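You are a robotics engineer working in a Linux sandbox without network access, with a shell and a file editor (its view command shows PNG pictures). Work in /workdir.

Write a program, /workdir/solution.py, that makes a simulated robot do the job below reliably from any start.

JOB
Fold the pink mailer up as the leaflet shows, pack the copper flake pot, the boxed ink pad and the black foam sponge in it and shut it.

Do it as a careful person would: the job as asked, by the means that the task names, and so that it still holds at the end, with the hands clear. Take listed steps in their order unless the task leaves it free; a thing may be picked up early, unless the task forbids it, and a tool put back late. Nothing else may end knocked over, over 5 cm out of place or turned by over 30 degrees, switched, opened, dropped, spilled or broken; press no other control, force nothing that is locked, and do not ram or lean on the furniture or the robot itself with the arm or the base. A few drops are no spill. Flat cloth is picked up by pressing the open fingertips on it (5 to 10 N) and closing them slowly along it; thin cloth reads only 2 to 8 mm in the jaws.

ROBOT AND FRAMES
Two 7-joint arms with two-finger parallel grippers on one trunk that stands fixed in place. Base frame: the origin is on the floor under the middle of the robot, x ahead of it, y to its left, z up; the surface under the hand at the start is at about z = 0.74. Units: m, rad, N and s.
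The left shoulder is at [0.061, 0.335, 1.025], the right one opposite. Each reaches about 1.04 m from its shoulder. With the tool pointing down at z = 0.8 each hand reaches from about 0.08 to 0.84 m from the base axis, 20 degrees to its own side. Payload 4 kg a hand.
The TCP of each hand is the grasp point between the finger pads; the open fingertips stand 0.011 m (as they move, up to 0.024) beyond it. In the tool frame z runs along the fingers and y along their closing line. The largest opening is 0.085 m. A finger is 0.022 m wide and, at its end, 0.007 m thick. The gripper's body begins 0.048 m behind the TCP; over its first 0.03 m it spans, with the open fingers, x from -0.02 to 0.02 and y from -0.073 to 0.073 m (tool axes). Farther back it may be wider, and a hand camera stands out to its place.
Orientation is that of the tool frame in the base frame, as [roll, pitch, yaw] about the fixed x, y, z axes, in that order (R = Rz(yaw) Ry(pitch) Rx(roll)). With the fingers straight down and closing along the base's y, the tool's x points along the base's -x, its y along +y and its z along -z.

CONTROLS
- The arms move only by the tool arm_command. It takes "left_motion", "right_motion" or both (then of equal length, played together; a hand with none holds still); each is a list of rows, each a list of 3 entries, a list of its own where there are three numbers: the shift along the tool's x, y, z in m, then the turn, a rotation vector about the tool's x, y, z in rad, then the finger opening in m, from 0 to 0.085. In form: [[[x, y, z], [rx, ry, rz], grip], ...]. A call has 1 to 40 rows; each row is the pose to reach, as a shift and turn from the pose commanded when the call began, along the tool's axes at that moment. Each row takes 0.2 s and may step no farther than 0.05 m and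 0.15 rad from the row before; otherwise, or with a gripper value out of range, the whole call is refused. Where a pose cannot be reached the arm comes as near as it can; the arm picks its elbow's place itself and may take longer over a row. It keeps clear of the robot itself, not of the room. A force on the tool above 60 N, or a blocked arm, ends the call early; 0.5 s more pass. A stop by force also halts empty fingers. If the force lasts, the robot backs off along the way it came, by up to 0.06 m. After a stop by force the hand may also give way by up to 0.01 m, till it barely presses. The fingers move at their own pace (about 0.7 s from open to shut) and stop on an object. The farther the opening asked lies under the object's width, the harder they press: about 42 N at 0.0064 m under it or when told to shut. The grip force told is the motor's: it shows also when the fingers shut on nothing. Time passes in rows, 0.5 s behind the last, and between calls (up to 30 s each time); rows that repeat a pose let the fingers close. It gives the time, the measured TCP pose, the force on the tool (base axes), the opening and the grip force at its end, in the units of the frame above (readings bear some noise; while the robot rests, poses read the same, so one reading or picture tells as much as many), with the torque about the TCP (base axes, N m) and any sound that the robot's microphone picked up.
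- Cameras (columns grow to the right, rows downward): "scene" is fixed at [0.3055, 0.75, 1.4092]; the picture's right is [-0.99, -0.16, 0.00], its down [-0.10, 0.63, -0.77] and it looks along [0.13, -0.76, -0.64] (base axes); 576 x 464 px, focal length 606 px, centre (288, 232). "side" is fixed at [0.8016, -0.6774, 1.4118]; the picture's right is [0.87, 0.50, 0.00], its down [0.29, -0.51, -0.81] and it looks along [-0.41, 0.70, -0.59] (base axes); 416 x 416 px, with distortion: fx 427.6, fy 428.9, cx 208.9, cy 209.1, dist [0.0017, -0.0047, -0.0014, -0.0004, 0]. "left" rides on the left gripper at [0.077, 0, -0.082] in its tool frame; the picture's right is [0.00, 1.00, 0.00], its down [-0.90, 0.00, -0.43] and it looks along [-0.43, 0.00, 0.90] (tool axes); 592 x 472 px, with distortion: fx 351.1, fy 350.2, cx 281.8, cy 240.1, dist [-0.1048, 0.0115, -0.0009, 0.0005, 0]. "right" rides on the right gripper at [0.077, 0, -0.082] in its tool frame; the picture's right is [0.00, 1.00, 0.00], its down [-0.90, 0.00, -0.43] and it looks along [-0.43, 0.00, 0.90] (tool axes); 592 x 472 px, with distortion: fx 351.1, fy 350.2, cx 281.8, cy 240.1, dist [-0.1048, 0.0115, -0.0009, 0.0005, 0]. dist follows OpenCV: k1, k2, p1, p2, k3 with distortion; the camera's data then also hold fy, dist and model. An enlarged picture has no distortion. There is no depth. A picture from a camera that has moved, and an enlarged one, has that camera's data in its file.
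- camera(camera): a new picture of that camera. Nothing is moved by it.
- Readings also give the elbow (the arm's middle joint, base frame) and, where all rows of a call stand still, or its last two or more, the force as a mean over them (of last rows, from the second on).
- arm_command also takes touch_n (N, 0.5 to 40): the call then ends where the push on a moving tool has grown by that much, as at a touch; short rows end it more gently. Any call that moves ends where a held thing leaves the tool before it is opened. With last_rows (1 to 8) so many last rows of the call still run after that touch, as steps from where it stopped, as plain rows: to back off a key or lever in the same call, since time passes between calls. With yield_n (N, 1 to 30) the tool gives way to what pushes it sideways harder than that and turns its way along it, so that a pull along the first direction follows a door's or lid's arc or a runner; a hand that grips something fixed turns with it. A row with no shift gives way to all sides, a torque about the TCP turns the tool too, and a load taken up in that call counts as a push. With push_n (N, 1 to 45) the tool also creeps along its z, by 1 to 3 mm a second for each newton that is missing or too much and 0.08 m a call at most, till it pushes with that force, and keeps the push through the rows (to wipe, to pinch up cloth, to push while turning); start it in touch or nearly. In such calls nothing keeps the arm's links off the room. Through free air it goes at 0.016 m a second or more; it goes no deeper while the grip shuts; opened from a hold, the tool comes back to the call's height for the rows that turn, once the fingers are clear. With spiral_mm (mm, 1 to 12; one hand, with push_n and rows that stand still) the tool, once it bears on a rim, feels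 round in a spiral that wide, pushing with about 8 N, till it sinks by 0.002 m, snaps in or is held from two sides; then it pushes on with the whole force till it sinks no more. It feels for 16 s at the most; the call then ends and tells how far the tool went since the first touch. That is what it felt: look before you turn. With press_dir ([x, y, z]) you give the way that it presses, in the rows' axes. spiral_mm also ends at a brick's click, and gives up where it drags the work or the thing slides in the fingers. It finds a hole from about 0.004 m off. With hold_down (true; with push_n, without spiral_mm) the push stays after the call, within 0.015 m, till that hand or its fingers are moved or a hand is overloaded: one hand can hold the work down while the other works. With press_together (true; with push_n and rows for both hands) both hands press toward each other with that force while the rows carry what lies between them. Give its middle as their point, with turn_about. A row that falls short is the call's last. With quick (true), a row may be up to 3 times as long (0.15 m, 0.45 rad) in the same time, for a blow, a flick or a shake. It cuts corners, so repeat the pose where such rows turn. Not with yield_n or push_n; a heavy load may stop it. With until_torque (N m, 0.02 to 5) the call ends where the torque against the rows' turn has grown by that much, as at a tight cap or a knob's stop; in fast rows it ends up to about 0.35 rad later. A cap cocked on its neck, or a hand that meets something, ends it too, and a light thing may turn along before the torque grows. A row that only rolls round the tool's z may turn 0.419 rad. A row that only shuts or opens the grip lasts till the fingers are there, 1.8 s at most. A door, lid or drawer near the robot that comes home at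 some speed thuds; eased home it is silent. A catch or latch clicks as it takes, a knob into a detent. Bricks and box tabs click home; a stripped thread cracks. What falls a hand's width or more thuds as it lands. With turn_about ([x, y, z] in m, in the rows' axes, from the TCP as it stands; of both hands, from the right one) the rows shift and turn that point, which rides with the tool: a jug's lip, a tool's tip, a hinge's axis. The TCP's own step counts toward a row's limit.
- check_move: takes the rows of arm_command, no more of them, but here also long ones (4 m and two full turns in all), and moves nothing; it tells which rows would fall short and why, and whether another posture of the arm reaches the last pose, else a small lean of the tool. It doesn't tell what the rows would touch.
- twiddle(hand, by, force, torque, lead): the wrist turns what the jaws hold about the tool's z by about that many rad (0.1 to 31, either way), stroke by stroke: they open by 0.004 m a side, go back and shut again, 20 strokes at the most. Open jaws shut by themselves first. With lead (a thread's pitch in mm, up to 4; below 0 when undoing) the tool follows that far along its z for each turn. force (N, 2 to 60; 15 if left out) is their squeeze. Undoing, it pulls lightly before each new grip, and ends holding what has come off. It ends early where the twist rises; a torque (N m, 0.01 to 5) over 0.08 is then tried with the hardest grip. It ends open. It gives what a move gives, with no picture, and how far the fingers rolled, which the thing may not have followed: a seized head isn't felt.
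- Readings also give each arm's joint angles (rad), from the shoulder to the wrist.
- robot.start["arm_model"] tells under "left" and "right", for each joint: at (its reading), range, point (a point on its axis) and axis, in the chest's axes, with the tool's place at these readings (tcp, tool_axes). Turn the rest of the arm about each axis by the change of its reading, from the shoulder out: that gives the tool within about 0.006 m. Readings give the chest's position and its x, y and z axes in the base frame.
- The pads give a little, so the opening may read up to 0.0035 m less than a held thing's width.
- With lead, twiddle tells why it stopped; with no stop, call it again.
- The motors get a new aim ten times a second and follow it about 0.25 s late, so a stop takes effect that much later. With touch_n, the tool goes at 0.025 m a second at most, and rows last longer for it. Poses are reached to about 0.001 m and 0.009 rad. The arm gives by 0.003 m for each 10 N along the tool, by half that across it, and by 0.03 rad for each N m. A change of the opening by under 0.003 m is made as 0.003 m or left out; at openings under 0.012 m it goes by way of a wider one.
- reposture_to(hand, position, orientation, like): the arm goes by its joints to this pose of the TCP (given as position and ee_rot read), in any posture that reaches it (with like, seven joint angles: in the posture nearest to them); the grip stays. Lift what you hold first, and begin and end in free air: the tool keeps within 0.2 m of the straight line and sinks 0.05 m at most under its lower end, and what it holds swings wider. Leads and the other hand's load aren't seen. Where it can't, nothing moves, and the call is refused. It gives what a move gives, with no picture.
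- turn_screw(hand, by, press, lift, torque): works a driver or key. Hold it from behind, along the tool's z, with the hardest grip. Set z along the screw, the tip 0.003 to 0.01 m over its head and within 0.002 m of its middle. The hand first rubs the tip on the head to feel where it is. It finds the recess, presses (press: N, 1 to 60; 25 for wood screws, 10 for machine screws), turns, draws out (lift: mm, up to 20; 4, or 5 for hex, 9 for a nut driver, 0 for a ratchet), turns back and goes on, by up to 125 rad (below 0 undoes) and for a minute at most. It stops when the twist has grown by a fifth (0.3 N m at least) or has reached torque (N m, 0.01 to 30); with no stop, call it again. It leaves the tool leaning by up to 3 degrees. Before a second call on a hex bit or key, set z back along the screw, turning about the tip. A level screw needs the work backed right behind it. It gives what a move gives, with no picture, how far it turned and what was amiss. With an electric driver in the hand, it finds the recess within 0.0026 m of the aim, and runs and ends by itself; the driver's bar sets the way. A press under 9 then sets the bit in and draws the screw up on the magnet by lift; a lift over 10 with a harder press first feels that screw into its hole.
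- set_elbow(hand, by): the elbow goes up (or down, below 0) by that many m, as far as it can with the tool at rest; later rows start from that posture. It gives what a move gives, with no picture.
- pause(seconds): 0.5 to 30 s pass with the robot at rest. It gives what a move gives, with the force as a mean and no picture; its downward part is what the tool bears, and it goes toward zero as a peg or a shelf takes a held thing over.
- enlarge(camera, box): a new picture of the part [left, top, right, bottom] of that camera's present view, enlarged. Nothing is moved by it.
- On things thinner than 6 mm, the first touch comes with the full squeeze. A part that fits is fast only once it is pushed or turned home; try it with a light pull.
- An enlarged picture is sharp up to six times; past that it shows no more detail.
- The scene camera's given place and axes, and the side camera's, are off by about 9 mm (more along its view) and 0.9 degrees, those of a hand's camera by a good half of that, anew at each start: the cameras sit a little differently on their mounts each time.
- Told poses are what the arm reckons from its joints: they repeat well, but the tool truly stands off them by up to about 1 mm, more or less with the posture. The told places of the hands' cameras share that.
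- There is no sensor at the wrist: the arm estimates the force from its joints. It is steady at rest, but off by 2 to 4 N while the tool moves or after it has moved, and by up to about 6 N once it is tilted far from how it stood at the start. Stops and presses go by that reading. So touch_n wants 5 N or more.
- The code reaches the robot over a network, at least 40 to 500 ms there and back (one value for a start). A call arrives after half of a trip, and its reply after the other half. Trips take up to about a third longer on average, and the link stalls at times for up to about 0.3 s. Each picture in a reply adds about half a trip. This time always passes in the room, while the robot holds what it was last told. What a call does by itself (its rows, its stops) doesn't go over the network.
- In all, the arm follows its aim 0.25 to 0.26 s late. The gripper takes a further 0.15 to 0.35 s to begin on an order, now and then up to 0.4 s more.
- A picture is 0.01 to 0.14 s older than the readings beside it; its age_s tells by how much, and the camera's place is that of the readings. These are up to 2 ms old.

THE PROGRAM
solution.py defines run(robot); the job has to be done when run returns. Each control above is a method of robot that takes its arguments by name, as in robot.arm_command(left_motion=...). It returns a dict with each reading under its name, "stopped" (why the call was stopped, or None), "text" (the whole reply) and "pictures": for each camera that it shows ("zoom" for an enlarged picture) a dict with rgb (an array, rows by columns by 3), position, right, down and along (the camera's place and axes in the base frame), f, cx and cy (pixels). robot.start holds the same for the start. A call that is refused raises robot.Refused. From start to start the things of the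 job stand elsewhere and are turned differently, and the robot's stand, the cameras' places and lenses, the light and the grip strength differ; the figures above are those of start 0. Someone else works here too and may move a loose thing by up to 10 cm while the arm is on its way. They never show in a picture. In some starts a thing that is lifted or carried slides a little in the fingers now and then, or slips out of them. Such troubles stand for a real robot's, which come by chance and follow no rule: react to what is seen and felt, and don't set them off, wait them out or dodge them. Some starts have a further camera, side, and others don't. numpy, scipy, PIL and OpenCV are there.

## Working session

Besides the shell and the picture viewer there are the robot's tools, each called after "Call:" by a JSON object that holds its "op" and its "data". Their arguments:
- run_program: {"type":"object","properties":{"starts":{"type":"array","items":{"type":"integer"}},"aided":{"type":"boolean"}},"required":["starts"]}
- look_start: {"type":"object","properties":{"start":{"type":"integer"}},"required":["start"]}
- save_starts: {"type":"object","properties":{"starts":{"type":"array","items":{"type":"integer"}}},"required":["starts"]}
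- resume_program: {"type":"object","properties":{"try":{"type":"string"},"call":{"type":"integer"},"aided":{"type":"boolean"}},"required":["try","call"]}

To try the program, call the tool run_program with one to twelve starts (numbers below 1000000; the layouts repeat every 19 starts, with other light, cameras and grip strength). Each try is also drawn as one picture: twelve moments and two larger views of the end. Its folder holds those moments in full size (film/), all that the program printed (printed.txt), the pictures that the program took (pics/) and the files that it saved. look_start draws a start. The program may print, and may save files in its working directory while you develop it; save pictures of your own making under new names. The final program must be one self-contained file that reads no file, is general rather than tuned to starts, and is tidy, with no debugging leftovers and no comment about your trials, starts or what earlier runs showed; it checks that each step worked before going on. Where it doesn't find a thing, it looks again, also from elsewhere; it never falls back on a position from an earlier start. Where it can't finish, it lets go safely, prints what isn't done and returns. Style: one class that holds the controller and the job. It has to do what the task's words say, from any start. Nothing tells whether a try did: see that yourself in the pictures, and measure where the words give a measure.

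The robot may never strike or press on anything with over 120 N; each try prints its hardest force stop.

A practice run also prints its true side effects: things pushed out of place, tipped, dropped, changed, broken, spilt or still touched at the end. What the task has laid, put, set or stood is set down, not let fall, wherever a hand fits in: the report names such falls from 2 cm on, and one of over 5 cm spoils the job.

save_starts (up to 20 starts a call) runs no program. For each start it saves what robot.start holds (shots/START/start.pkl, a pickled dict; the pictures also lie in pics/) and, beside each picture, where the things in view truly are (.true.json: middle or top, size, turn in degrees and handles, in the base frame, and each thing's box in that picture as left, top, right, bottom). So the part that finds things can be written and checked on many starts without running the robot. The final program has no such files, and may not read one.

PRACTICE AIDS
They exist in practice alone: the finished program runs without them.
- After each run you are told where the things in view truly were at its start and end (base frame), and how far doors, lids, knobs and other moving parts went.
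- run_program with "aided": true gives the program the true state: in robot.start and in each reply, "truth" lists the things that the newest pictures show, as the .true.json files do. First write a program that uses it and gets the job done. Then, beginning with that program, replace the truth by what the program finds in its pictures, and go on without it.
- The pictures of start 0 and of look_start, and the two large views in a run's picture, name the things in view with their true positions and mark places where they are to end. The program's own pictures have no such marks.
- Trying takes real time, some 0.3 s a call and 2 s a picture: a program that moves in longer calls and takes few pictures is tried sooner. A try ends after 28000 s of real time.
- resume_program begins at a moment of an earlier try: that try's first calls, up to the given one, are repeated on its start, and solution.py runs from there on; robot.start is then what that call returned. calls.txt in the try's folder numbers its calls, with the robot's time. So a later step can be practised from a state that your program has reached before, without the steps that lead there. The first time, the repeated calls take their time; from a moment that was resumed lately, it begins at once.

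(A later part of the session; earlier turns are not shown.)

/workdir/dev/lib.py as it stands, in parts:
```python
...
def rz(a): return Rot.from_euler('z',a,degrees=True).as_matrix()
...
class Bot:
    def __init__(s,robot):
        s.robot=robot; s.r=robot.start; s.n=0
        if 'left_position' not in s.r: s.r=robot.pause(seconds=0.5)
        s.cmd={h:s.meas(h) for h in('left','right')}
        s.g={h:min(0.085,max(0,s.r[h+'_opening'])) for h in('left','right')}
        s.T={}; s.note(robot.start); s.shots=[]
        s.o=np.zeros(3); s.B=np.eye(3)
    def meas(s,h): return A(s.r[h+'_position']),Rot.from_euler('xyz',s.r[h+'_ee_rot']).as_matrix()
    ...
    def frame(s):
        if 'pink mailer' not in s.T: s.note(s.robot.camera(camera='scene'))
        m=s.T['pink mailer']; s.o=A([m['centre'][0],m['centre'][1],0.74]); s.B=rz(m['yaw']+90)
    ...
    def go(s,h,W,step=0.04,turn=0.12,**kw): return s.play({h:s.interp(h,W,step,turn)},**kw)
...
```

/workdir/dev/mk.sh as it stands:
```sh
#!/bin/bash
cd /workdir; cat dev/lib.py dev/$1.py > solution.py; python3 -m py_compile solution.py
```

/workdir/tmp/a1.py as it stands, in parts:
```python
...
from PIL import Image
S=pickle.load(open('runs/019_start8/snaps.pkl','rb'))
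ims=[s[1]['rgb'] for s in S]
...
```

View /workdir/tmp/s1.png

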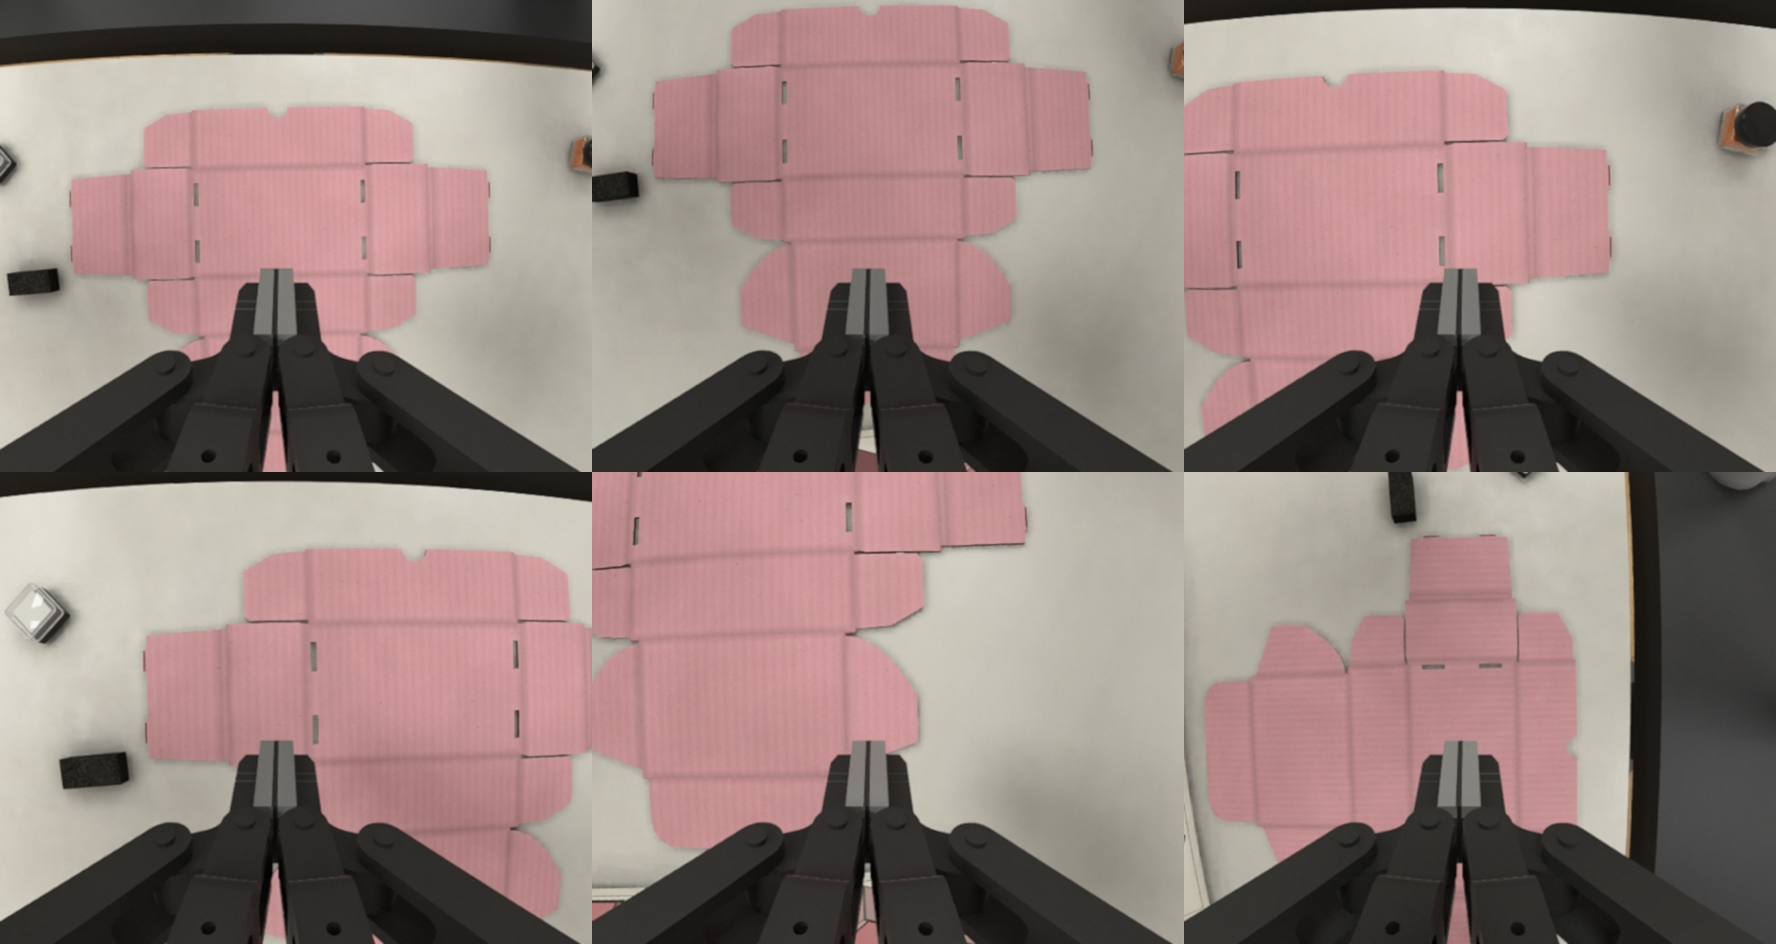

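View /workdir/tmp/s2.png

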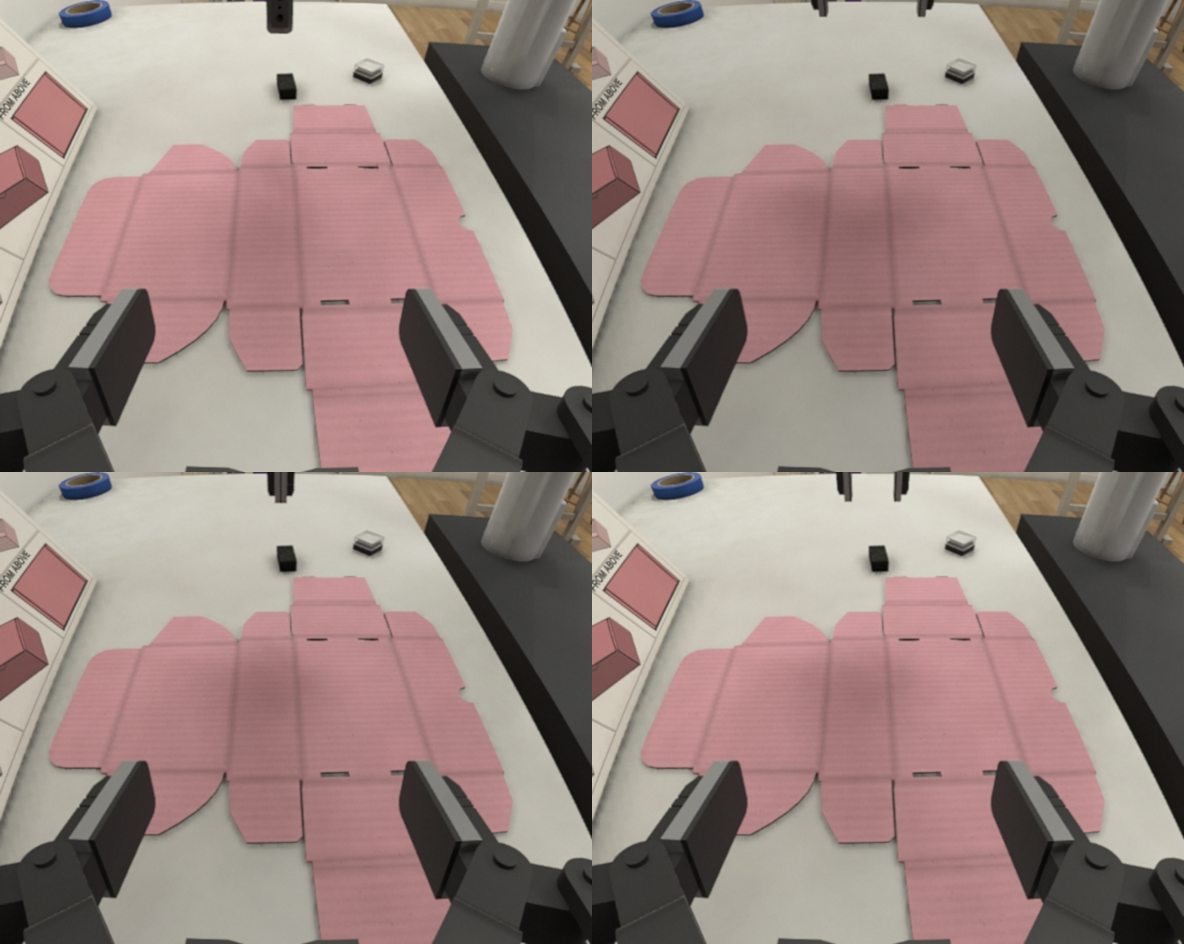

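```bash
cd /workdir && cat > tmp/a2.py <<'E'
import pickle,numpy as np,cv2
from PIL import Image
from scipy.spatial.transform import Rotation as Rot
from scipy.optimize import least_squares
S=pickle.load(open('runs/019_start8/snaps.pkl','rb'))[:6]
A=np.array
def proj(c,P,corr):
    R=np.stack([c['right'],c['down'],c['along']],1)
    R2=R@Rot.from_rotvec(corr[3:6]).as_matrix(); p=c['position']+R@corr[:3]
    q=(P-p)@R2; x=q[...,0]/q[...,2]; y=q[...,1]/q[...,2]; k1,k2,p1,p2,k3=c['dist']
    r2=x*x+y*y; d=1+k1*r2+k2*r2*r2
    return np.stack([c['cx']+c['f']*(x*d+2*p1*x*y+p2*(r2+2*x*x)),c['cy']+c['fy']*(y*d+p1*(r2+2*y*y)+2*p2*x*y)],-1)
def pink(im):
    f=im.astype(float)+1; return (f[...,0]-f[...,1])/(f[...,0]+f[...,1])
def world(uv,b):
    c,s=np.cos(b[2]),np.sin(b[2])
    return np.stack([b[0]+c*uv[...,0]-s*uv[...,1],b[1]+s*uv[...,0]+c*uv[...,1],0*uv[...,0]+0.743],-1)
U,V=np.meshgrid(np.arange(-0.14,0.31,0.001),np.arange(-0.25,0.25,0.001),indexing='ij'); G=np.stack([U,V],-1)
def rect(i,corr,b,im,G=G):
    px=proj(S[i][1],world(G,b),corr).astype(np.float32)
    return cv2.remap(im,px[...,0],px[...,1],cv2.INTER_LINEAR)
P=[cv2.GaussianBlur(np.clip(pink(s[1]['rgb']),0.03,0.12).astype(np.float32),(0,0),1.5) for s in S]
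dark=cv2.dilate((np.max([s[1]['rgb'][...,0] for s in S],0)<0).astype(np.uint8),np.ones((3,3)))
M=np.ones(P[0].shape,np.float32); M[260:,225:330]=0; M[330:]=0; M[:4]=0; M[:,:4]=0; M[:,-4:]=0
b0=A([0.376,0.015,np.radians(1.5)])
def res(x):
    corr=x[:6]; b=b0+x[6:9]
    R=[rect(i,corr,b,P[i],G[::2,::2]) for i in range(6)]
    R+= [r[:,::-1] for r in [rect(i,corr,b,P[i],G[::2,::2][:,::-1]*A([1,-1])) for i in range(6)]]
    return R
x=np.zeros(9)
for it in range(3):
    Ms=[rect(i,x[:6],b0+x[6:],M,G[::2,::2])>0.99 for i in range(6)]+[rect(i,x[:6],b0+x[6:],M,G[::2,::2]*A([1,-1]))>0.99 for i in range(6)]
    Ms=A(Ms); Ms=A([cv2.erode(m.astype(np.uint8),np.ones((7,7)))>0 for m in Ms])
    def f(x):
        R=A(res(x)); mean=(R*Ms).sum(0)/np.maximum(Ms.sum(0),1)
        return np.r_[((R-mean)*Ms).ravel(),x[6]*100]
    def jac(x):
        f0=f(x); return np.stack([(f(x+e*3e-4)-f(x-e*3e-4))/6e-4 for e in np.eye(9)],1)
    r=least_squares(f,x,jac,max_nfev=15); x=r.x; print(r.cost,x[:3]*1000,np.degrees(x[3:6]),x[6:8]*1000,np.degrees(x[8]))
np.save('tmp/corr8.npy',x)
U,V=np.meshgrid(np.arange(-0.13,0.30,0.00025),np.arange(-0.02,0.24,0.00025),indexing='ij'); G2=np.stack([U,V],-1)
acc=0;ws=0
for i in range(6):
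    for m in (1,-1):
        h=S[i][1]['position'][2]-0.74
        w=(rect(i,x[:6],b0+x[6:],M,G2*A([1,m]))>0.99)[...,None]/h**6
        im=S[i][1]['rgb'].astype(np.float32); im=im/np.median(im[...,0][pink(im)>0.1])*200
        acc=acc+rect(i,x[:6],b0+x[6:],im,G2*A([1,m]))*w; ws=ws+w
im=np.clip(acc/np.maximum(ws,1e-9),0,255).astype(np.uint8)
im=np.ascontiguousarray(im.transpose(1,0,2)); Image.fromarray(im).save('tmp/rect_raw.png')
im=np.clip((im.astype(float)-100)*2,0,255).astype(np.uint8)
for u in range(-120,300,10):
    X=int((u+130)*4); cv2.line(im,(X,0),(X,8),(0,0,255)); 
    if u%20==0: cv2.putText(im,str(u),(X-12,22),0,0.4,(0,0,255))
    for v in range(-10,240,10): cv2.circle(im,(X,(v+20)*4),1,(0,0,255),-1)
for v in range(0,240,20): cv2.putText(im,str(v),(2,(v+20)*4+4),0,0.4,(0,0,255))
Image.fromarray(im).save('tmp/rect.png')
E
python3 tmp/a2.py
```

```text
0.16026147572426647 [ 2.15223516  2.7401326  -1.4915972 ] [-0.72574828 -0.05867208 -0.06865395] [0.71643363 0.04943577] -0.11698218366955537
0.1537264128891044 [ 2.11884871  2.72271953 -1.45542752] [-0.73133767 -0.05519023 -0.06412795] [0.34766056 0.04333725] -0.12175580012048376
0.15240876589844743 [ 2.10204795  2.75602622 -1.43674753] [-0.7268919  -0.05356992 -0.06465053] [0.0297229  0.02953945] -0.11988009995662831
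```

View /workdir/tmp/rect.png

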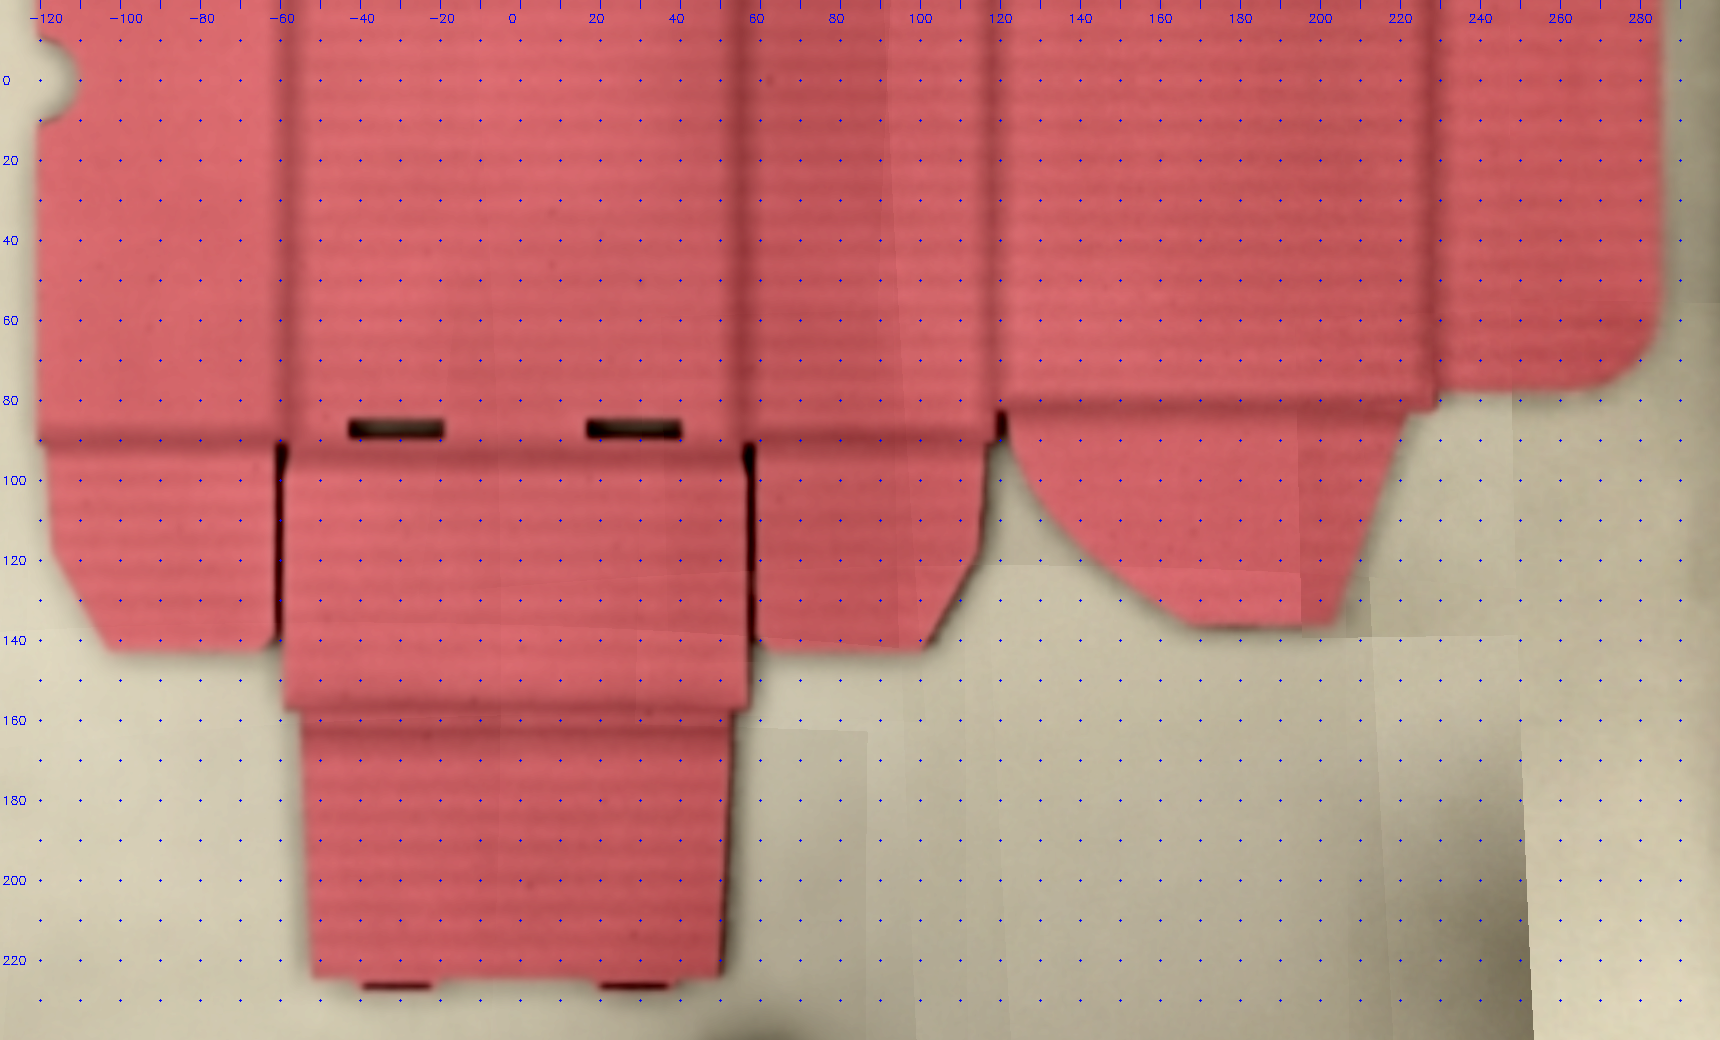

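```bash
cd /workdir
cat > dev/e6.py <<'E'
def exp(b):
    b.frame(); out=[]
    c=b.robot.start['pictures']['scene']
    b.go('left',[(A([0.3,0.45,1.05]),D,0.085)])
    p=A([0.45,-0.1,0.93]); al=p-c['position']; al/=np.linalg.norm(al)
    z=A([0,0,-1.]); z-=al*(z@al); z/=np.linalg.norm(z); 
    def snap(tag):
        p,R=b.meas('right'); d=p-R[:,2]*0.09-c['position']; zz=d@c['along']; x=c['cx']+c['f']*(d@c['right'])/zz; y=c['cy']+c['f']*(d@c['down'])/zz; w=c['f']*0.17/zz
        r=b.robot.enlarge(camera='scene',box=[int(x-w),int(max(0,y-w)),int(x+w),int(y+w)]); out.append((tag,r['pictures']['zoom'],p,R,b.g['right']))
    p=p+z*0.05
    R1=np.stack([np.cross(al,z),al,z],1)
    if R1[0,0]>0: R1=R1@rz(180)
    b.go('right',[(p,R1,0.085)]); snap('side')
    R2=R1@rz(90)
    if R2[:,0]@al<0: R2=R1@rz(-90)
    for g in (0.085,0.04,0.0):
        b.go('right',[(p,R2,g)]*5); snap('front%g'%g)
    pickle.dump(out,open('snaps.pkl','wb'))
E
dev/mk.sh e6; python3 - <<'E'
import json,glob
for n in range(19):
    T={}
    for f in glob.glob(f'/workdir/shots/{n}/pics/*.true.json'):
        d=json.load(open(f))
        for t in (d if isinstance(d,list) else d.get('things',d)): T[t['name']]=t
    print(n,[(k[:12],[round(x,3) for x in v['centre'][:2]],v.get('yaw')) for k,v in T.items() if not k.startswith('pink mailer ') and 'goal' not in k])
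E
```

```text
0 [('pink mailer', [0.384, -0.021], -110.0), ('copper flake', [0.349, 0.314], 162.0), ('boxed ink pa', [0.294, -0.332], 137.0), ('black foam s', [0.456, -0.274], None)]
1 [('pink mailer', [0.463, 0.064], -85.0), ('copper flake', [0.45, 0.391], -172.0), ('boxed ink pa', [0.396, -0.233], 68.0), ('black foam s', [0.531, -0.199], None)]
2 [('pink mailer', [0.55, -0.003], -101.0), ('copper flake', [0.427, 0.214], -142.0), ('boxed ink pa', [0.495, -0.313], -121.0), ('black foam s', [0.571, -0.321], None)]
3 [('pink mailer', [0.559, 0.118], -58.0), ('copper flake', [0.495, 0.442], -146.0), ('boxed ink pa', [0.51, -0.199], 105.0), ('black foam s', [0.592, -0.24], None)]
4 [('pink mailer', [0.545, -0.068], -105.0), ('copper flake', [0.484, 0.289], 171.0), ('boxed ink pa', [0.432, -0.32], -36.0), ('black foam s', [0.615, -0.355], None)]
5 [('pink mailer', [0.49, 0.059], -66.0), ('copper flake', [0.413, 0.369], 44.0), ('boxed ink pa', [0.415, -0.223], 173.0), ('black foam s', [0.549, -0.234], None)]
6 [('pink mailer', [0.542, -0.06], -48.0), ('copper flake', [0.501, 0.26], 159.0), ('boxed ink pa', [0.452, -0.386], 104.0), ('black foam s', [0.588, -0.396], None)]
7 [('pink mailer', [0.531, -0.001], 111.0), ('copper flake', [0.393, 0.274], -165.0), ('boxed ink pa', [0.404, -0.306], -76.0), ('black foam s', [0.489, -0.265], None)]
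8 [('pink mailer', [0.376, 0.015], -89.0), ('copper flake', [0.301, 0.36], 168.0), ('boxed ink pa', [0.312, -0.302], -135.0), ('black foam s', [0.442, -0.252], None)]
9 [('pink mailer', [0.569, -0.043], -40.0), ('copper flake', [0.433, 0.236], -45.0), ('boxed ink pa', [0.468, -0.38], 83.0), ('black foam s', [0.584, -0.318], None)]
10 [('pink mailer', [0.35, -0.038], -82.0), ('copper flake', [0.37, 0.272], -156.0), ('boxed ink pa', [0.333, -0.406], -105.0), ('black foam s', [0.418, -0.358], None)]
11 [('pink mailer', [0.533, 0.044], -103.0), ('copper flake', [0.458, 0.336], -133.0), ('boxed ink pa', [0.465, -0.272], -67.0), ('black foam s', [0.561, -0.247], None)]
12 [('pink mailer', [0.442, -0.047], -58.0), ('copper flake', [0.426, 0.244], 143.0), ('boxed ink pa', [0.389, -0.325], -62.0), ('black foam s', [0.474, -0.374], None)]
13 [('pink mailer', [0.547, -0.021], -63.0), ('copper flake', [0.484, 0.289], 144.0), ('boxed ink pa', [0.433, -0.337], -65.0), ('black foam s', [0.526, -0.303], None)]
14 [('pink mailer', [0.566, 0.035], -29.0), ('copper flake', [0.468, 0.332], -164.0), ('boxed ink pa', [0.493, -0.274], -66.0), ('black foam s', [0.595, -0.34], None)]
15 [('pink mailer', [0.426, 0.098], -123.0), ('copper flake', [0.367, 0.374], -133.0), ('boxed ink pa', [0.336, -0.259], -161.0), ('black foam s', [0.513, -0.256], None)]
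16 [('pink mailer', [0.541, 0.041], -110.0), ('copper flake', [0.52, 0.337], 46.0), ('boxed ink pa', [0.438, -0.241], -169.0), ('black foam s', [0.608, -0.259], None)]
17 [('pink mailer', [0.572, -0.017], -31.0), ('copper flake', [0.463, 0.262], -11.0), ('boxed ink pa', [0.509, -0.276], 86.0), ('black foam s', [0.573, -0.272], None)]
18 [('pink mailer', [0.542, 0.072], -30.0), ('copper flake', [0.409, 0.39], -69.0), ('boxed ink pa', [0.438, -0.222], -151.0), ('black foam s', [0.565, -0.289], None)]
```

Call:
{"op": "run_program", "data": {"starts": [8], "aided": true}}

```text
start 8: the program ran to its end; ended at 18 s after 9 calls; force stops 0; side effects: none; picture: runs/020_start8/film.png
truly, at the start (base frame, m): pink mailer middle [0.376, 0.015, 0.741], turned -89.0 degrees; copper flake pot middle [0.301, 0.36, 0.756], turned 168.0 degrees; pink mailer inside top [0.38, 0.015, 0.743], turned -89.0 degrees; boxed ink pad middle [0.312, -0.302, 0.751], turned -135.0 degrees; black foam sponge middle [0.442, -0.252, 0.749]; pink mailer right inner wall middle [0.381, -0.179, 0.741], turned to 0.0 degrees (shut 90.0, open 0.0); pink mailer right back ear middle [0.466, -0.098, 0.741], turned to 0.0 degrees (shut 90.0, open 0.0); pink mailer right wall top middle [0.38, -0.145, 0.741], turned to 0.0 degrees (shut 90.0, open 0.0); pink mailer right lid wing middle [0.554, -0.086, 0.741], turned to 0.0 degrees (shut 90.0, open 0.0); pink mailer right outer wall middle [0.379, -0.11, 0.741], turned to -0.0 degrees (shut 90.0, open 0.0); pink mailer left back ear middle [0.46, 0.132, 0.741], turned to 0.0 degrees (shut 90.0, open 0.0); pink mailer left wall top middle [0.372, 0.175, 0.741], turned to 0.0 degrees (shut 90.0, open 0.0); pink mailer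 left outer wall middle [0.373, 0.14, 0.741], turned to -0.0 degrees (shut 90.0, open 0.0); pink mailer left inner wall middle [0.371, 0.209, 0.741], turned to 0.0 degrees (shut 90.0, open 0.0); pink mailer right front ear middle [0.292, -0.102, 0.741], turned to -0.0 degrees (shut 90.0, open 0.0); pink mailer left lid wing middle [0.548, 0.125, 0.741], turned to 0.0 degrees (shut 90.0, open 0.0)
truly, at the end (base frame, m): pink mailer middle [0.376, 0.015, 0.741], turned -89.0 degrees; copper flake pot middle [0.301, 0.36, 0.756], turned 168.0 degrees; pink mailer inside top [0.38, 0.015, 0.743], turned -89.0 degrees; boxed ink pad middle [0.312, -0.302, 0.751], turned -135.0 degrees; black foam sponge middle [0.442, -0.252, 0.749]; pink mailer right back ear middle [0.466, -0.098, 0.741], turned to 0.0 degrees (shut 90.0, open 0.0); pink mailer right outer wall middle [0.379, -0.11, 0.741], turned to -0.0 degrees (shut 90.0, open 0.0); pink mailer right wall top middle [0.38, -0.145, 0.741], turned to 0.0 degrees (shut 90.0, open 0.0); pink mailer back wall middle [0.464, 0.017, 0.741], turned to -0.0 degrees (shut 90.0, open 0.0); pink mailer right lid wing middle [0.554, -0.086, 0.741], turned to 0.0 degrees (shut 90.0, open 0.0); pink mailer right inner wall middle [0.381, -0.179, 0.741], turned to 0.0 degrees (shut 90.0, open 0.0); pink mailer lid middle [0.551, 0.02, 0.741], turned to -0.0 degrees (shut 90.0, open 0.0); pink mailer right front ear middle [0.292, -0.102, 0.741], turned to -0.0 degrees (shut 90.0, open 0.0); pink mailer front wall middle [0.289, 0.013, 0.741], turned to 0.0 degrees (shut 90.0, open 0.0); pink mailer left back ear middle [0.46, 0.132, 0.741], turned to 0.0 degrees (shut 90.0, open 0.0); pink mailer tuck flap middle [0.633, 0.022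, 0.741], turned to -0.0 degrees (shut 90.0, open 0.0)
truly, parts that move: pink mailer right inner wall turns from 90 (shut) to 0 (open) degrees: 0 at the start, 0 to 0 on the way, 0 at the end; pink mailer right back ear turns from 90 (shut) to 0 (open) degrees: 0 at the start, 0 to 0 on the way, 0 at the end; pink mailer right wall top turns from 90 (shut) to 0 (open) degrees: 0 at the start, 0 to 0 on the way, 0 at the end; pink mailer right lid wing turns from 90 (shut) to 0 (open) degrees: 0 at the start, 0 to 0 on the way, 0 at the end; pink mailer right outer wall turns from 90 (shut) to 0 (open) degrees: -0 at the start, -0 to -0 on the way, -0 at the end; pink mailer left back ear turns from 90 (shut) to 0 (open) degrees: 0 at the start, 0 to 0 on the way, 0 at the end; pink mailer left wall top turns from 90 (shut) to 0 (open) degrees: 0 at the start, 0 to 0 on the way, 0 at the end; pink mailer left outer wall turns from 90 (shut) to 0 (open) degrees: -0 at the start, -0 to -0 on the way, -0 at the end
```

```bash
cd /workdir && cat > tmp/a3.py <<'E'
import pickle,numpy as np,cv2
from PIL import Image
S=pickle.load(open('runs/020_start8/snaps.pkl','rb'))
outs=[]
for tag,c,p,R,g in S:
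    # resample onto the tool plane facing the camera
    ax=0 if tag=='side' else 1
    a,z=np.meshgrid(np.arange(-0.12,0.12,0.0003),np.arange(-0.24,0.04,0.0003))
    P=p+a[...,None]*R[:,ax]+z[...,None]*R[:,2]; d=P-c['position']; zz=d@c['along']
    X=c['cx']+c['f']*(d@c['right'])/zz; Y=c['cy']+c['f']*(d@c['down'])/zz
    im=cv2.remap(c['rgb'],X.astype(np.float32),Y.astype(np.float32),cv2.INTER_LINEAR)
    im=(255*(im/255.)**0.6).astype(np.uint8)
    for v in range(-120,121,20):
        cv2.putText(im,str(v),(int((v+120)/.3)-10,12),0,0.4,(255,0,0))
        for w in range(-240,41,20): cv2.circle(im,(int((v+120)/.3),int((w+240)/.3)),1,(255,0,0),-1)
    for w in range(-220,41,20): cv2.putText(im,str(w),(0,int((w+240)/.3)+4),0,0.4,(255,0,0))
    outs.append(im)
Image.fromarray(np.hstack(outs[:2])).save('tmp/h1.png'); Image.fromarray(np.hstack([o[400:] for o in outs[2:]])).save('tmp/h2.png')
E
python3 tmp/a3.py
```

```text
(no output)
```

View /workdir/tmp/h1.png

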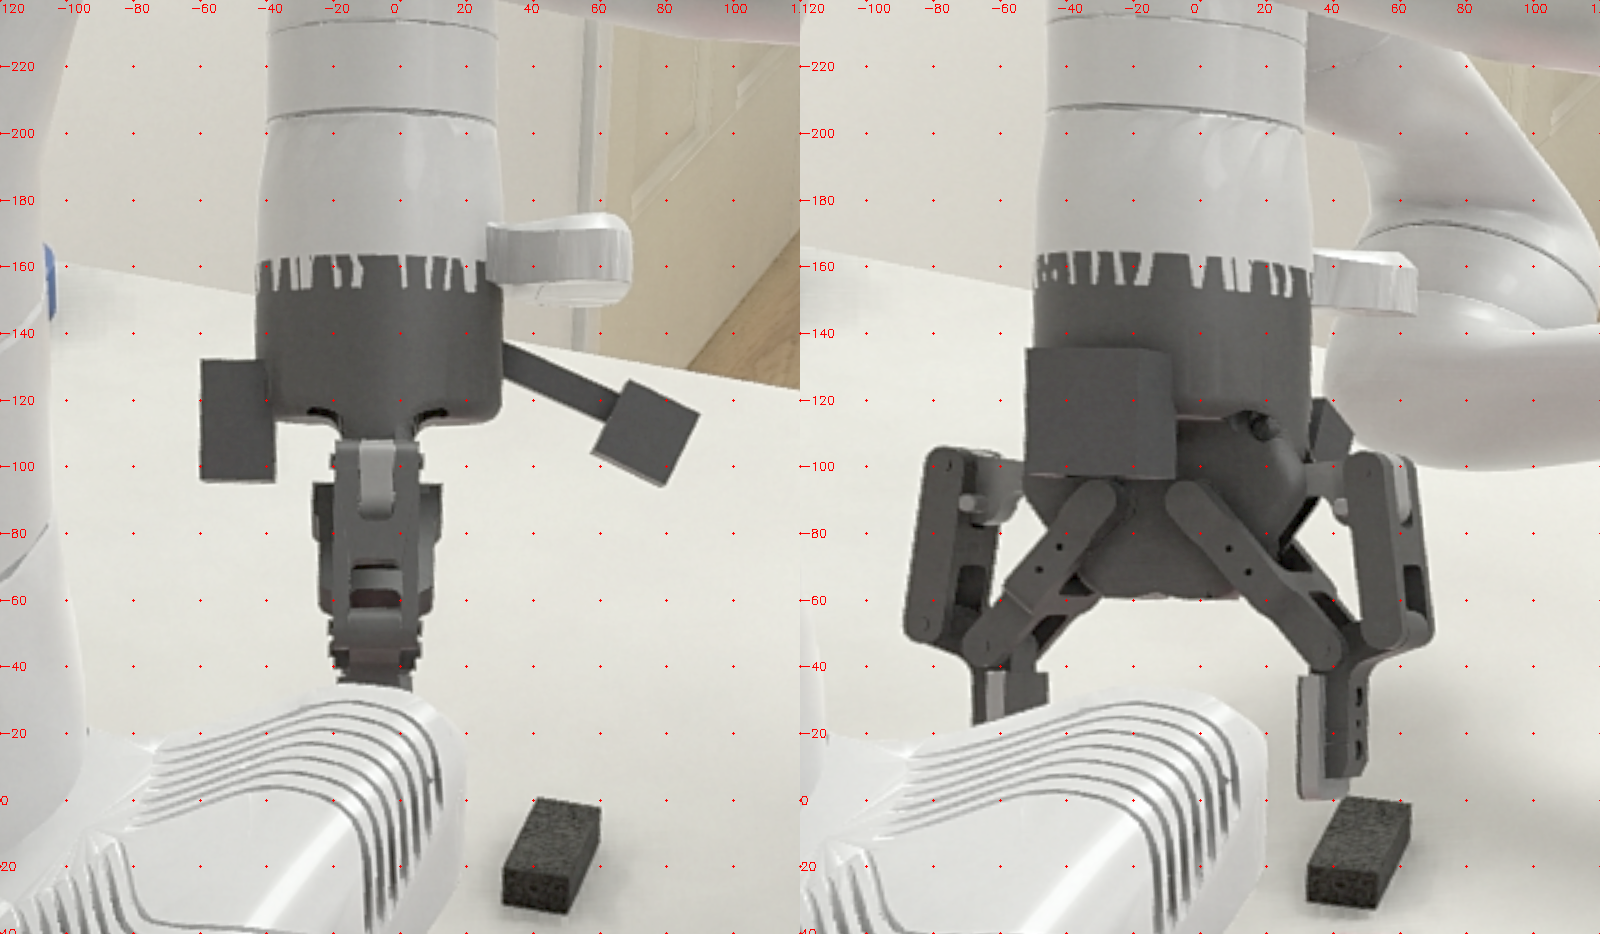

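View /workdir/tmp/h2.png

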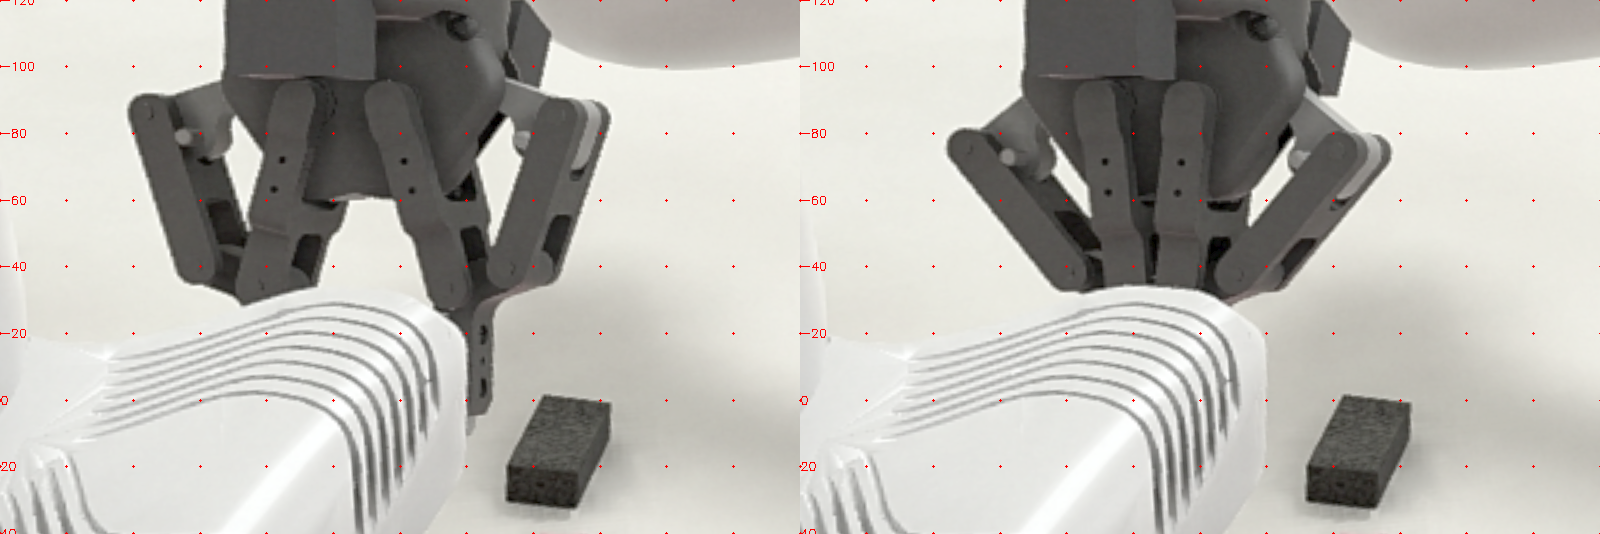

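```bash
cd /workdir
python3 - <<'E'
import pickle,numpy as np
np.set_printoptions(precision=3,suppress=True,linewidth=160)
s=pickle.load(open('/workdir/shots/8/start.pkl','rb'))
print([k for k in s])
m=s['arm_model']
for h in('left','right'):
    print(h,[k for k in m[h]] if isinstance(m[h],dict) else type(m[h]))
    for j in m[h]['joints']: print(j)
    print(m[h]['tcp'],m[h]['tool_axes'])
for n in range(19):
    s=pickle.load(open(f'/workdir/shots/{n}/start.pkl','rb'))
    print(n,np.array(s['left_joint angles']),np.array(s['right_joint angles']),np.array(s['chest position']),np.array(s['left_position']),list(s['pictures']))
E
grep -v "^ " runs/017_start8/printed.txt | tail -22; tail -30 runs/018_start8/printed.txt
```

```text
['stopped', 'text', 'clock', 'left_position', 'left_ee_rot', 'left_wrist_force', 'left_ft_torque', 'left_opening', 'left_grip_force', 'left_joint angles', 'left_elbow', 'right_position', 'right_ee_rot', 'right_wrist_force', 'right_ft_torque', 'right_opening', 'right_grip_force', 'right_joint angles', 'right_elbow', 'chest position', 'chest axes', 'pictures', 'arm_model']
left ['at', 'range', 'point', 'axis', 'slides', 'tcp', 'tool_axes']
hold t=10.3 l [10.3 -26.0 5.3] F[-3.2 2.7 29.8] g85.7
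dn t=11.4 r [-107.0 -34.9 2.1] F[-3.4 -0.3 4.3] g35.5
pre t=13.4 l [12.3 -27.3 5.1] F[-0.7 0.4 26.3] g85.9 r [-98.3 -35.0 2.1] F[-13.5 -0.8 4.1] g36.7
5 1.8 [-96.6 -35.5 4.1] [-12.1 -0.8 -2.2]
10 5.5 [-95.8 -35.6 8.3] [-12.7 -1.8 -1.6]
15 9.8 [-95.3 -35.6 12.8] [-11.9 0.5 -1.6]
20 12.2 [-92.8 -36.2 16.2] [-10.9 0.4 -1.8]
25 16.1 [-91.6 -36.1 20.2] [-12.5 -1.2 -1.4]
30 20.8 [-89.7 -36.0 25.2] [-11.8 -2.7 0.2]
40 28.8 [-85.6 -35.9 33.1] [-13.2 -1.4 1.5]
50 37.2 [-79.7 -35.7 40.4] [-15.6 -3.0 5.4]
rel 14.8
top t=35.5 l [15.3 -27.1 4.6] F[3.3 -0.3 24.2] g86.4 r [-68.4 -34.9 51.4] F[-4.9 1.6 -0.7] g36.0
60 held 53.0 released 25.1 after 20s 25.1
top t=62.2 l [15.1 -27.2 4.6] F[3.3 -0.4 24.4] g86.9 r [-43.5 -34.7 58.6] F[-5.2 0.5 0.0] g36.0
90 held 80.4 released 41.3 after 20s 41.3
top t=89.8 l [15.0 -27.1 4.6] F[3.1 -0.5 24.6] g86.9 r [-25.8 -34.7 56.2] F[-4.9 2.2 0.1] g36.0
110 held 101.3 released 54.7 after 20s 54.6
top t=116.8 l [14.9 -26.7 4.7] F[7.1 -0.7 24.1] g86.9 r [-15.1 -33.7 53.6] F[-18.3 -0.4 13.0] g36.0
130 held 115.5 released 72.7 after 20s 72.6
  STOP stopped in row 3 (left hand): the held thing left the tool; the commanded pose is now the measured one
hold t=149.8 l [0.1 199.1 6.9] F[0.3 -2.5 14.0] g76.8
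free 62.3
top t=156.2 r [-35.2 -35.1 42.9] F[-3.0 1.9 1.1] g0.0
120 0 held 113.4 released 63.9
top t=162.6 r [-35.6 -35.6 42.6] F[-4.2 2.2 1.7] g0.0
120 25 held 113.2 released 65.6
top t=195.3 r [-21.6 -34.6 32.1] F[-4.3 0.5 3.9] g0.0
    140 B=-0 F=134 Lbe=0 Lfe=-0 Li=0 Lo=0 Lt=-0 Rbe=0 Rfe=-0 Ro=0 Rt=-0 ([0.391, 0.014, 0.742], -88.0, 0)
140 0 held 134.1 released 75.0
top t=203.8 r [-18.5 -34.8 28.8] F[-7.5 -0.0 11.4] g0.0
150 0 held 139.7 released 79.2
top t=211.5 r [-16.2 -34.5 26.7] F[-10.9 -4.5 25.8] g0.0
160 0 held 142.8 released 82.6
top t=219.5 r [-16.6 -34.8 26.0] F[-12.6 -3.1 23.3] g0.0
160 0 held 144.1 released 84.2
top t=227.6 r [-9.5 -33.6 23.7] F[-7.6 -1.8 34.3] g0.0
170 0 held 146.3 released 85.9
top t=236.3 r [-13.0 -34.8 20.2] F[-13.1 -8.0 40.4] g0.0
    176 B=-0 F=149 Lbe=0 Lfe=-27 Li=0 Lo=0 Lt=-0 Rbe=0 Rfe=-27 Ro=0 Rt=0 ([0.398, 0.016, 0.741], -86.0, 0)
176 0 held 147.7 released 87.8
    end F=88 Lbe=0 Lfe=-13 Li=0 Lw=0 Lo=0 Lt=-0 Rfe=-13 Ri=-0 Ro=0 Rt=0 ([0.398, 0.016, 0.742], -86.0, 0)Traceback (most recent call last):
  File "<stdin>", line 8, in <module>
KeyError: 'joints'
```

```bash
cd /workdir && python3 - <<'E'
import pickle,numpy as np
np.set_printoptions(precision=2,suppress=True,linewidth=160)
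s=pickle.load(open('/workdir/shots/8/start.pkl','rb'))
m=s['arm_model']
for h in('left','right'):
    print(h,m[h])
for n in range(19):
    s=pickle.load(open(f'/workdir/shots/{n}/start.pkl','rb'))
    print(n,np.array(s['left_joint angles']),np.array(s['right_joint angles']),np.array(s['left_position']),len(s['pictures']))
E
```

```text
left {'at': [-0.07767, 0.2803, -0.65816, 1.48144, 0.17122, 1.43885, 2.55813], 'range': [[-3.05433, 3.05433], [-2.19911, 2.19911], [-3.05433, 3.05433], [0.03491, 2.53073], [-3.05433, 3.05433], [-2.04204, 2.04204], [-3.05433, 3.05433]], 'point': [[0.06, 0.33, -0.1284], [0.0596, 0.3354, 0.0], [0.1171, 0.3462, 0.2022], [0.1718, 0.3454, 0.4054], [0.3408, 0.2261, 0.3789], [0.4283, 0.1681, 0.3649], [0.4281, 0.1679, 0.1975]], 'axis': [[0.0, 0.0, -1.0], [-0.0775, 0.997, 0.0], [0.2759, 0.0214, 0.961], [0.5247, 0.8343, -0.1693], [0.8268, -0.5468, -0.1322], [0.5516, 0.8341, -0.0005], [-0.0008, 0.0, -1.0]], 'slides': [False, False, False, False, False, False, False], 'tcp': [0.4279, 0.1679, 0.0554], 'tool_axes': [[-1.0, 0.0008, 0.0008], [0.0008, 1.0, 0.0], [-0.0008, 0.0, -1.0]]}
right {'at': [-0.44436, 0.53809, -1.04179, 1.54182, 0.47351, 1.33361, 2.49442], 'range': [[-3.05433, 3.05433], [-2.19911, 2.19911], [-3.05433, 3.05433], [0.03491, 2.53073], [-3.05433, 3.05433], [-2.04204, 2.04204], [-3.05433, 3.05433]], 'point': [[0.06, -0.33, -0.1284], [0.0577, -0.3349, 0.0], [0.1523, -0.387, 0.1806], [0.2468, -0.4284, 0.3641], [0.4055, -0.3012, 0.3182], [0.4876, -0.2389, 0.2935], [0.4878, -0.2388, 0.126]], 'axis': [[0.0, 0.0, 1.0], [0.4299, 0.9029, 0.0], [-0.4628, 0.2204, -0.8587], [-0.4523, 0.7744, 0.4425], [-0.7755, -0.5865, 0.2336], [-0.6034, 0.7974, -0.0011], [-0.0018, 0.0, 1.0]], 'slides': [False, False, False, False, False, False, False], 'tcp': [0.488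, -0.2388, -0.016], 'tool_axes': [[-1.0, -0.0006, -0.0018], [-0.0006, 1.0, 0.0], [0.0018, 0.0, -1.0]]}
0 [ 0.24  0.38 -0.42  1.43  0.15  1.37  2.48] [ 0.73  0.48  1.26  1.57 -0.46  1.43 -2.58] [0.45 0.1  1.05] 4
1 [-0.2   0.45 -0.64  1.57  0.28  1.22  2.66] [-0.24  0.52 -0.86  1.4   0.39  1.41  2.52] [0.49 0.23 0.99] 4
2 [ 0.19  0.6  -0.48  1.21  0.27  1.39  2.49] [-0.64  0.58 -1.33  1.5   0.56  1.5   2.45] [0.53 0.1  1.01] 4
3 [ 0.5   0.46  0.85  1.5  -0.35  1.34 -2.76] [-0.29  0.54 -0.96  1.36  0.43  1.47  2.49] [0.52 0.35 1.02] 4
4 [ 0.07  0.48 -0.46  1.32  0.21  1.39  2.62] [-0.72  0.55 -1.4   1.47  0.55  1.57  2.49] [0.52 0.16 1.03] 4
5 [-0.53  0.82 -1.24  1.39  0.77  1.46  2.46] [-0.23  0.55 -0.89  1.42  0.43  1.37  2.48] [0.56 0.29 0.98] 4
6 [-0.02  0.39 -0.76  1.44  0.27  1.42  2.4 ] [-0.71  0.62 -1.44  1.54  0.62  1.52  2.41] [0.44 0.13 1.06] 4
7 [-0.06  0.49 -0.61  1.4   0.28  1.35  2.59] [-0.68  0.61 -1.41  1.51  0.6   1.53  2.42] [0.51 0.18 1.02] 4
8 [-0.08  0.28 -0.66  1.48  0.17  1.44  2.56] [-0.45  0.54 -1.04  1.54  0.47  1.33  2.49] [0.43 0.17 1.08] 4
9 [ 0.3   0.38 -0.38  1.35  0.14  1.44  2.48] [-0.79  0.64 -1.5   1.57  0.64  1.53  2.41] [0.45 0.09 1.07] 4
10 [ 0.41  0.52 -0.35  1.43  0.18  1.22  2.37] [ 0.45  0.48  1.06  1.36 -0.42  1.54 -2.57] [0.46 0.04 0.98] 4
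11 [-0.09  0.31 -0.7   1.53  0.2   1.38  2.51] [-0.43  0.58 -1.09  1.52  0.52  1.36  2.44] [0.43 0.16 1.06] 4
12 [ 0.39  0.51 -0.35  1.46  0.18  1.21  2.38] [ 0.46  0.41  0.93  1.65 -0.35  1.26 -2.61] [0.46 0.05 0.98] 4
13 [ 0.04  0.5  -0.48  1.41  0.23  1.29  2.61] [ 0.56  0.55  1.    1.51 -0.47  1.34 -2.65] [0.52 0.17 1.  ] 4
14 [-0.17  0.45 -0.64  1.49  0.27  1.3   2.64] [-0.52  0.69 -1.05  1.41  0.6   1.38  2.6 ] [0.5  0.22 1.01] 4
15 [ 2.35 -0.8   1.41  1.61  0.79  1.67  2.23] [ 0.01  0.36 -0.68  1.41  0.22  1.46  2.46] [0.46 0.29 1.05] 4
16 [-0.06  0.35 -0.38  1.47  0.13  1.35  2.81] [-0.24  0.55 -0.88  1.42  0.42  1.38  2.48] [0.49 0.24 1.04] 4
17 [ 0.07  0.54 -0.5   1.37  0.26  1.3   2.56] [-0.52  0.69 -1.05  1.41  0.6   1.38  2.6 ] [0.52 0.15 0.99] 4
18 [-0.6   0.57 -1.21  1.61  0.55  1.34  2.46] [-0.11  0.59 -0.78  1.42  0.42  1.3   2.44] [0.47 0.27 1.  ] 4
```

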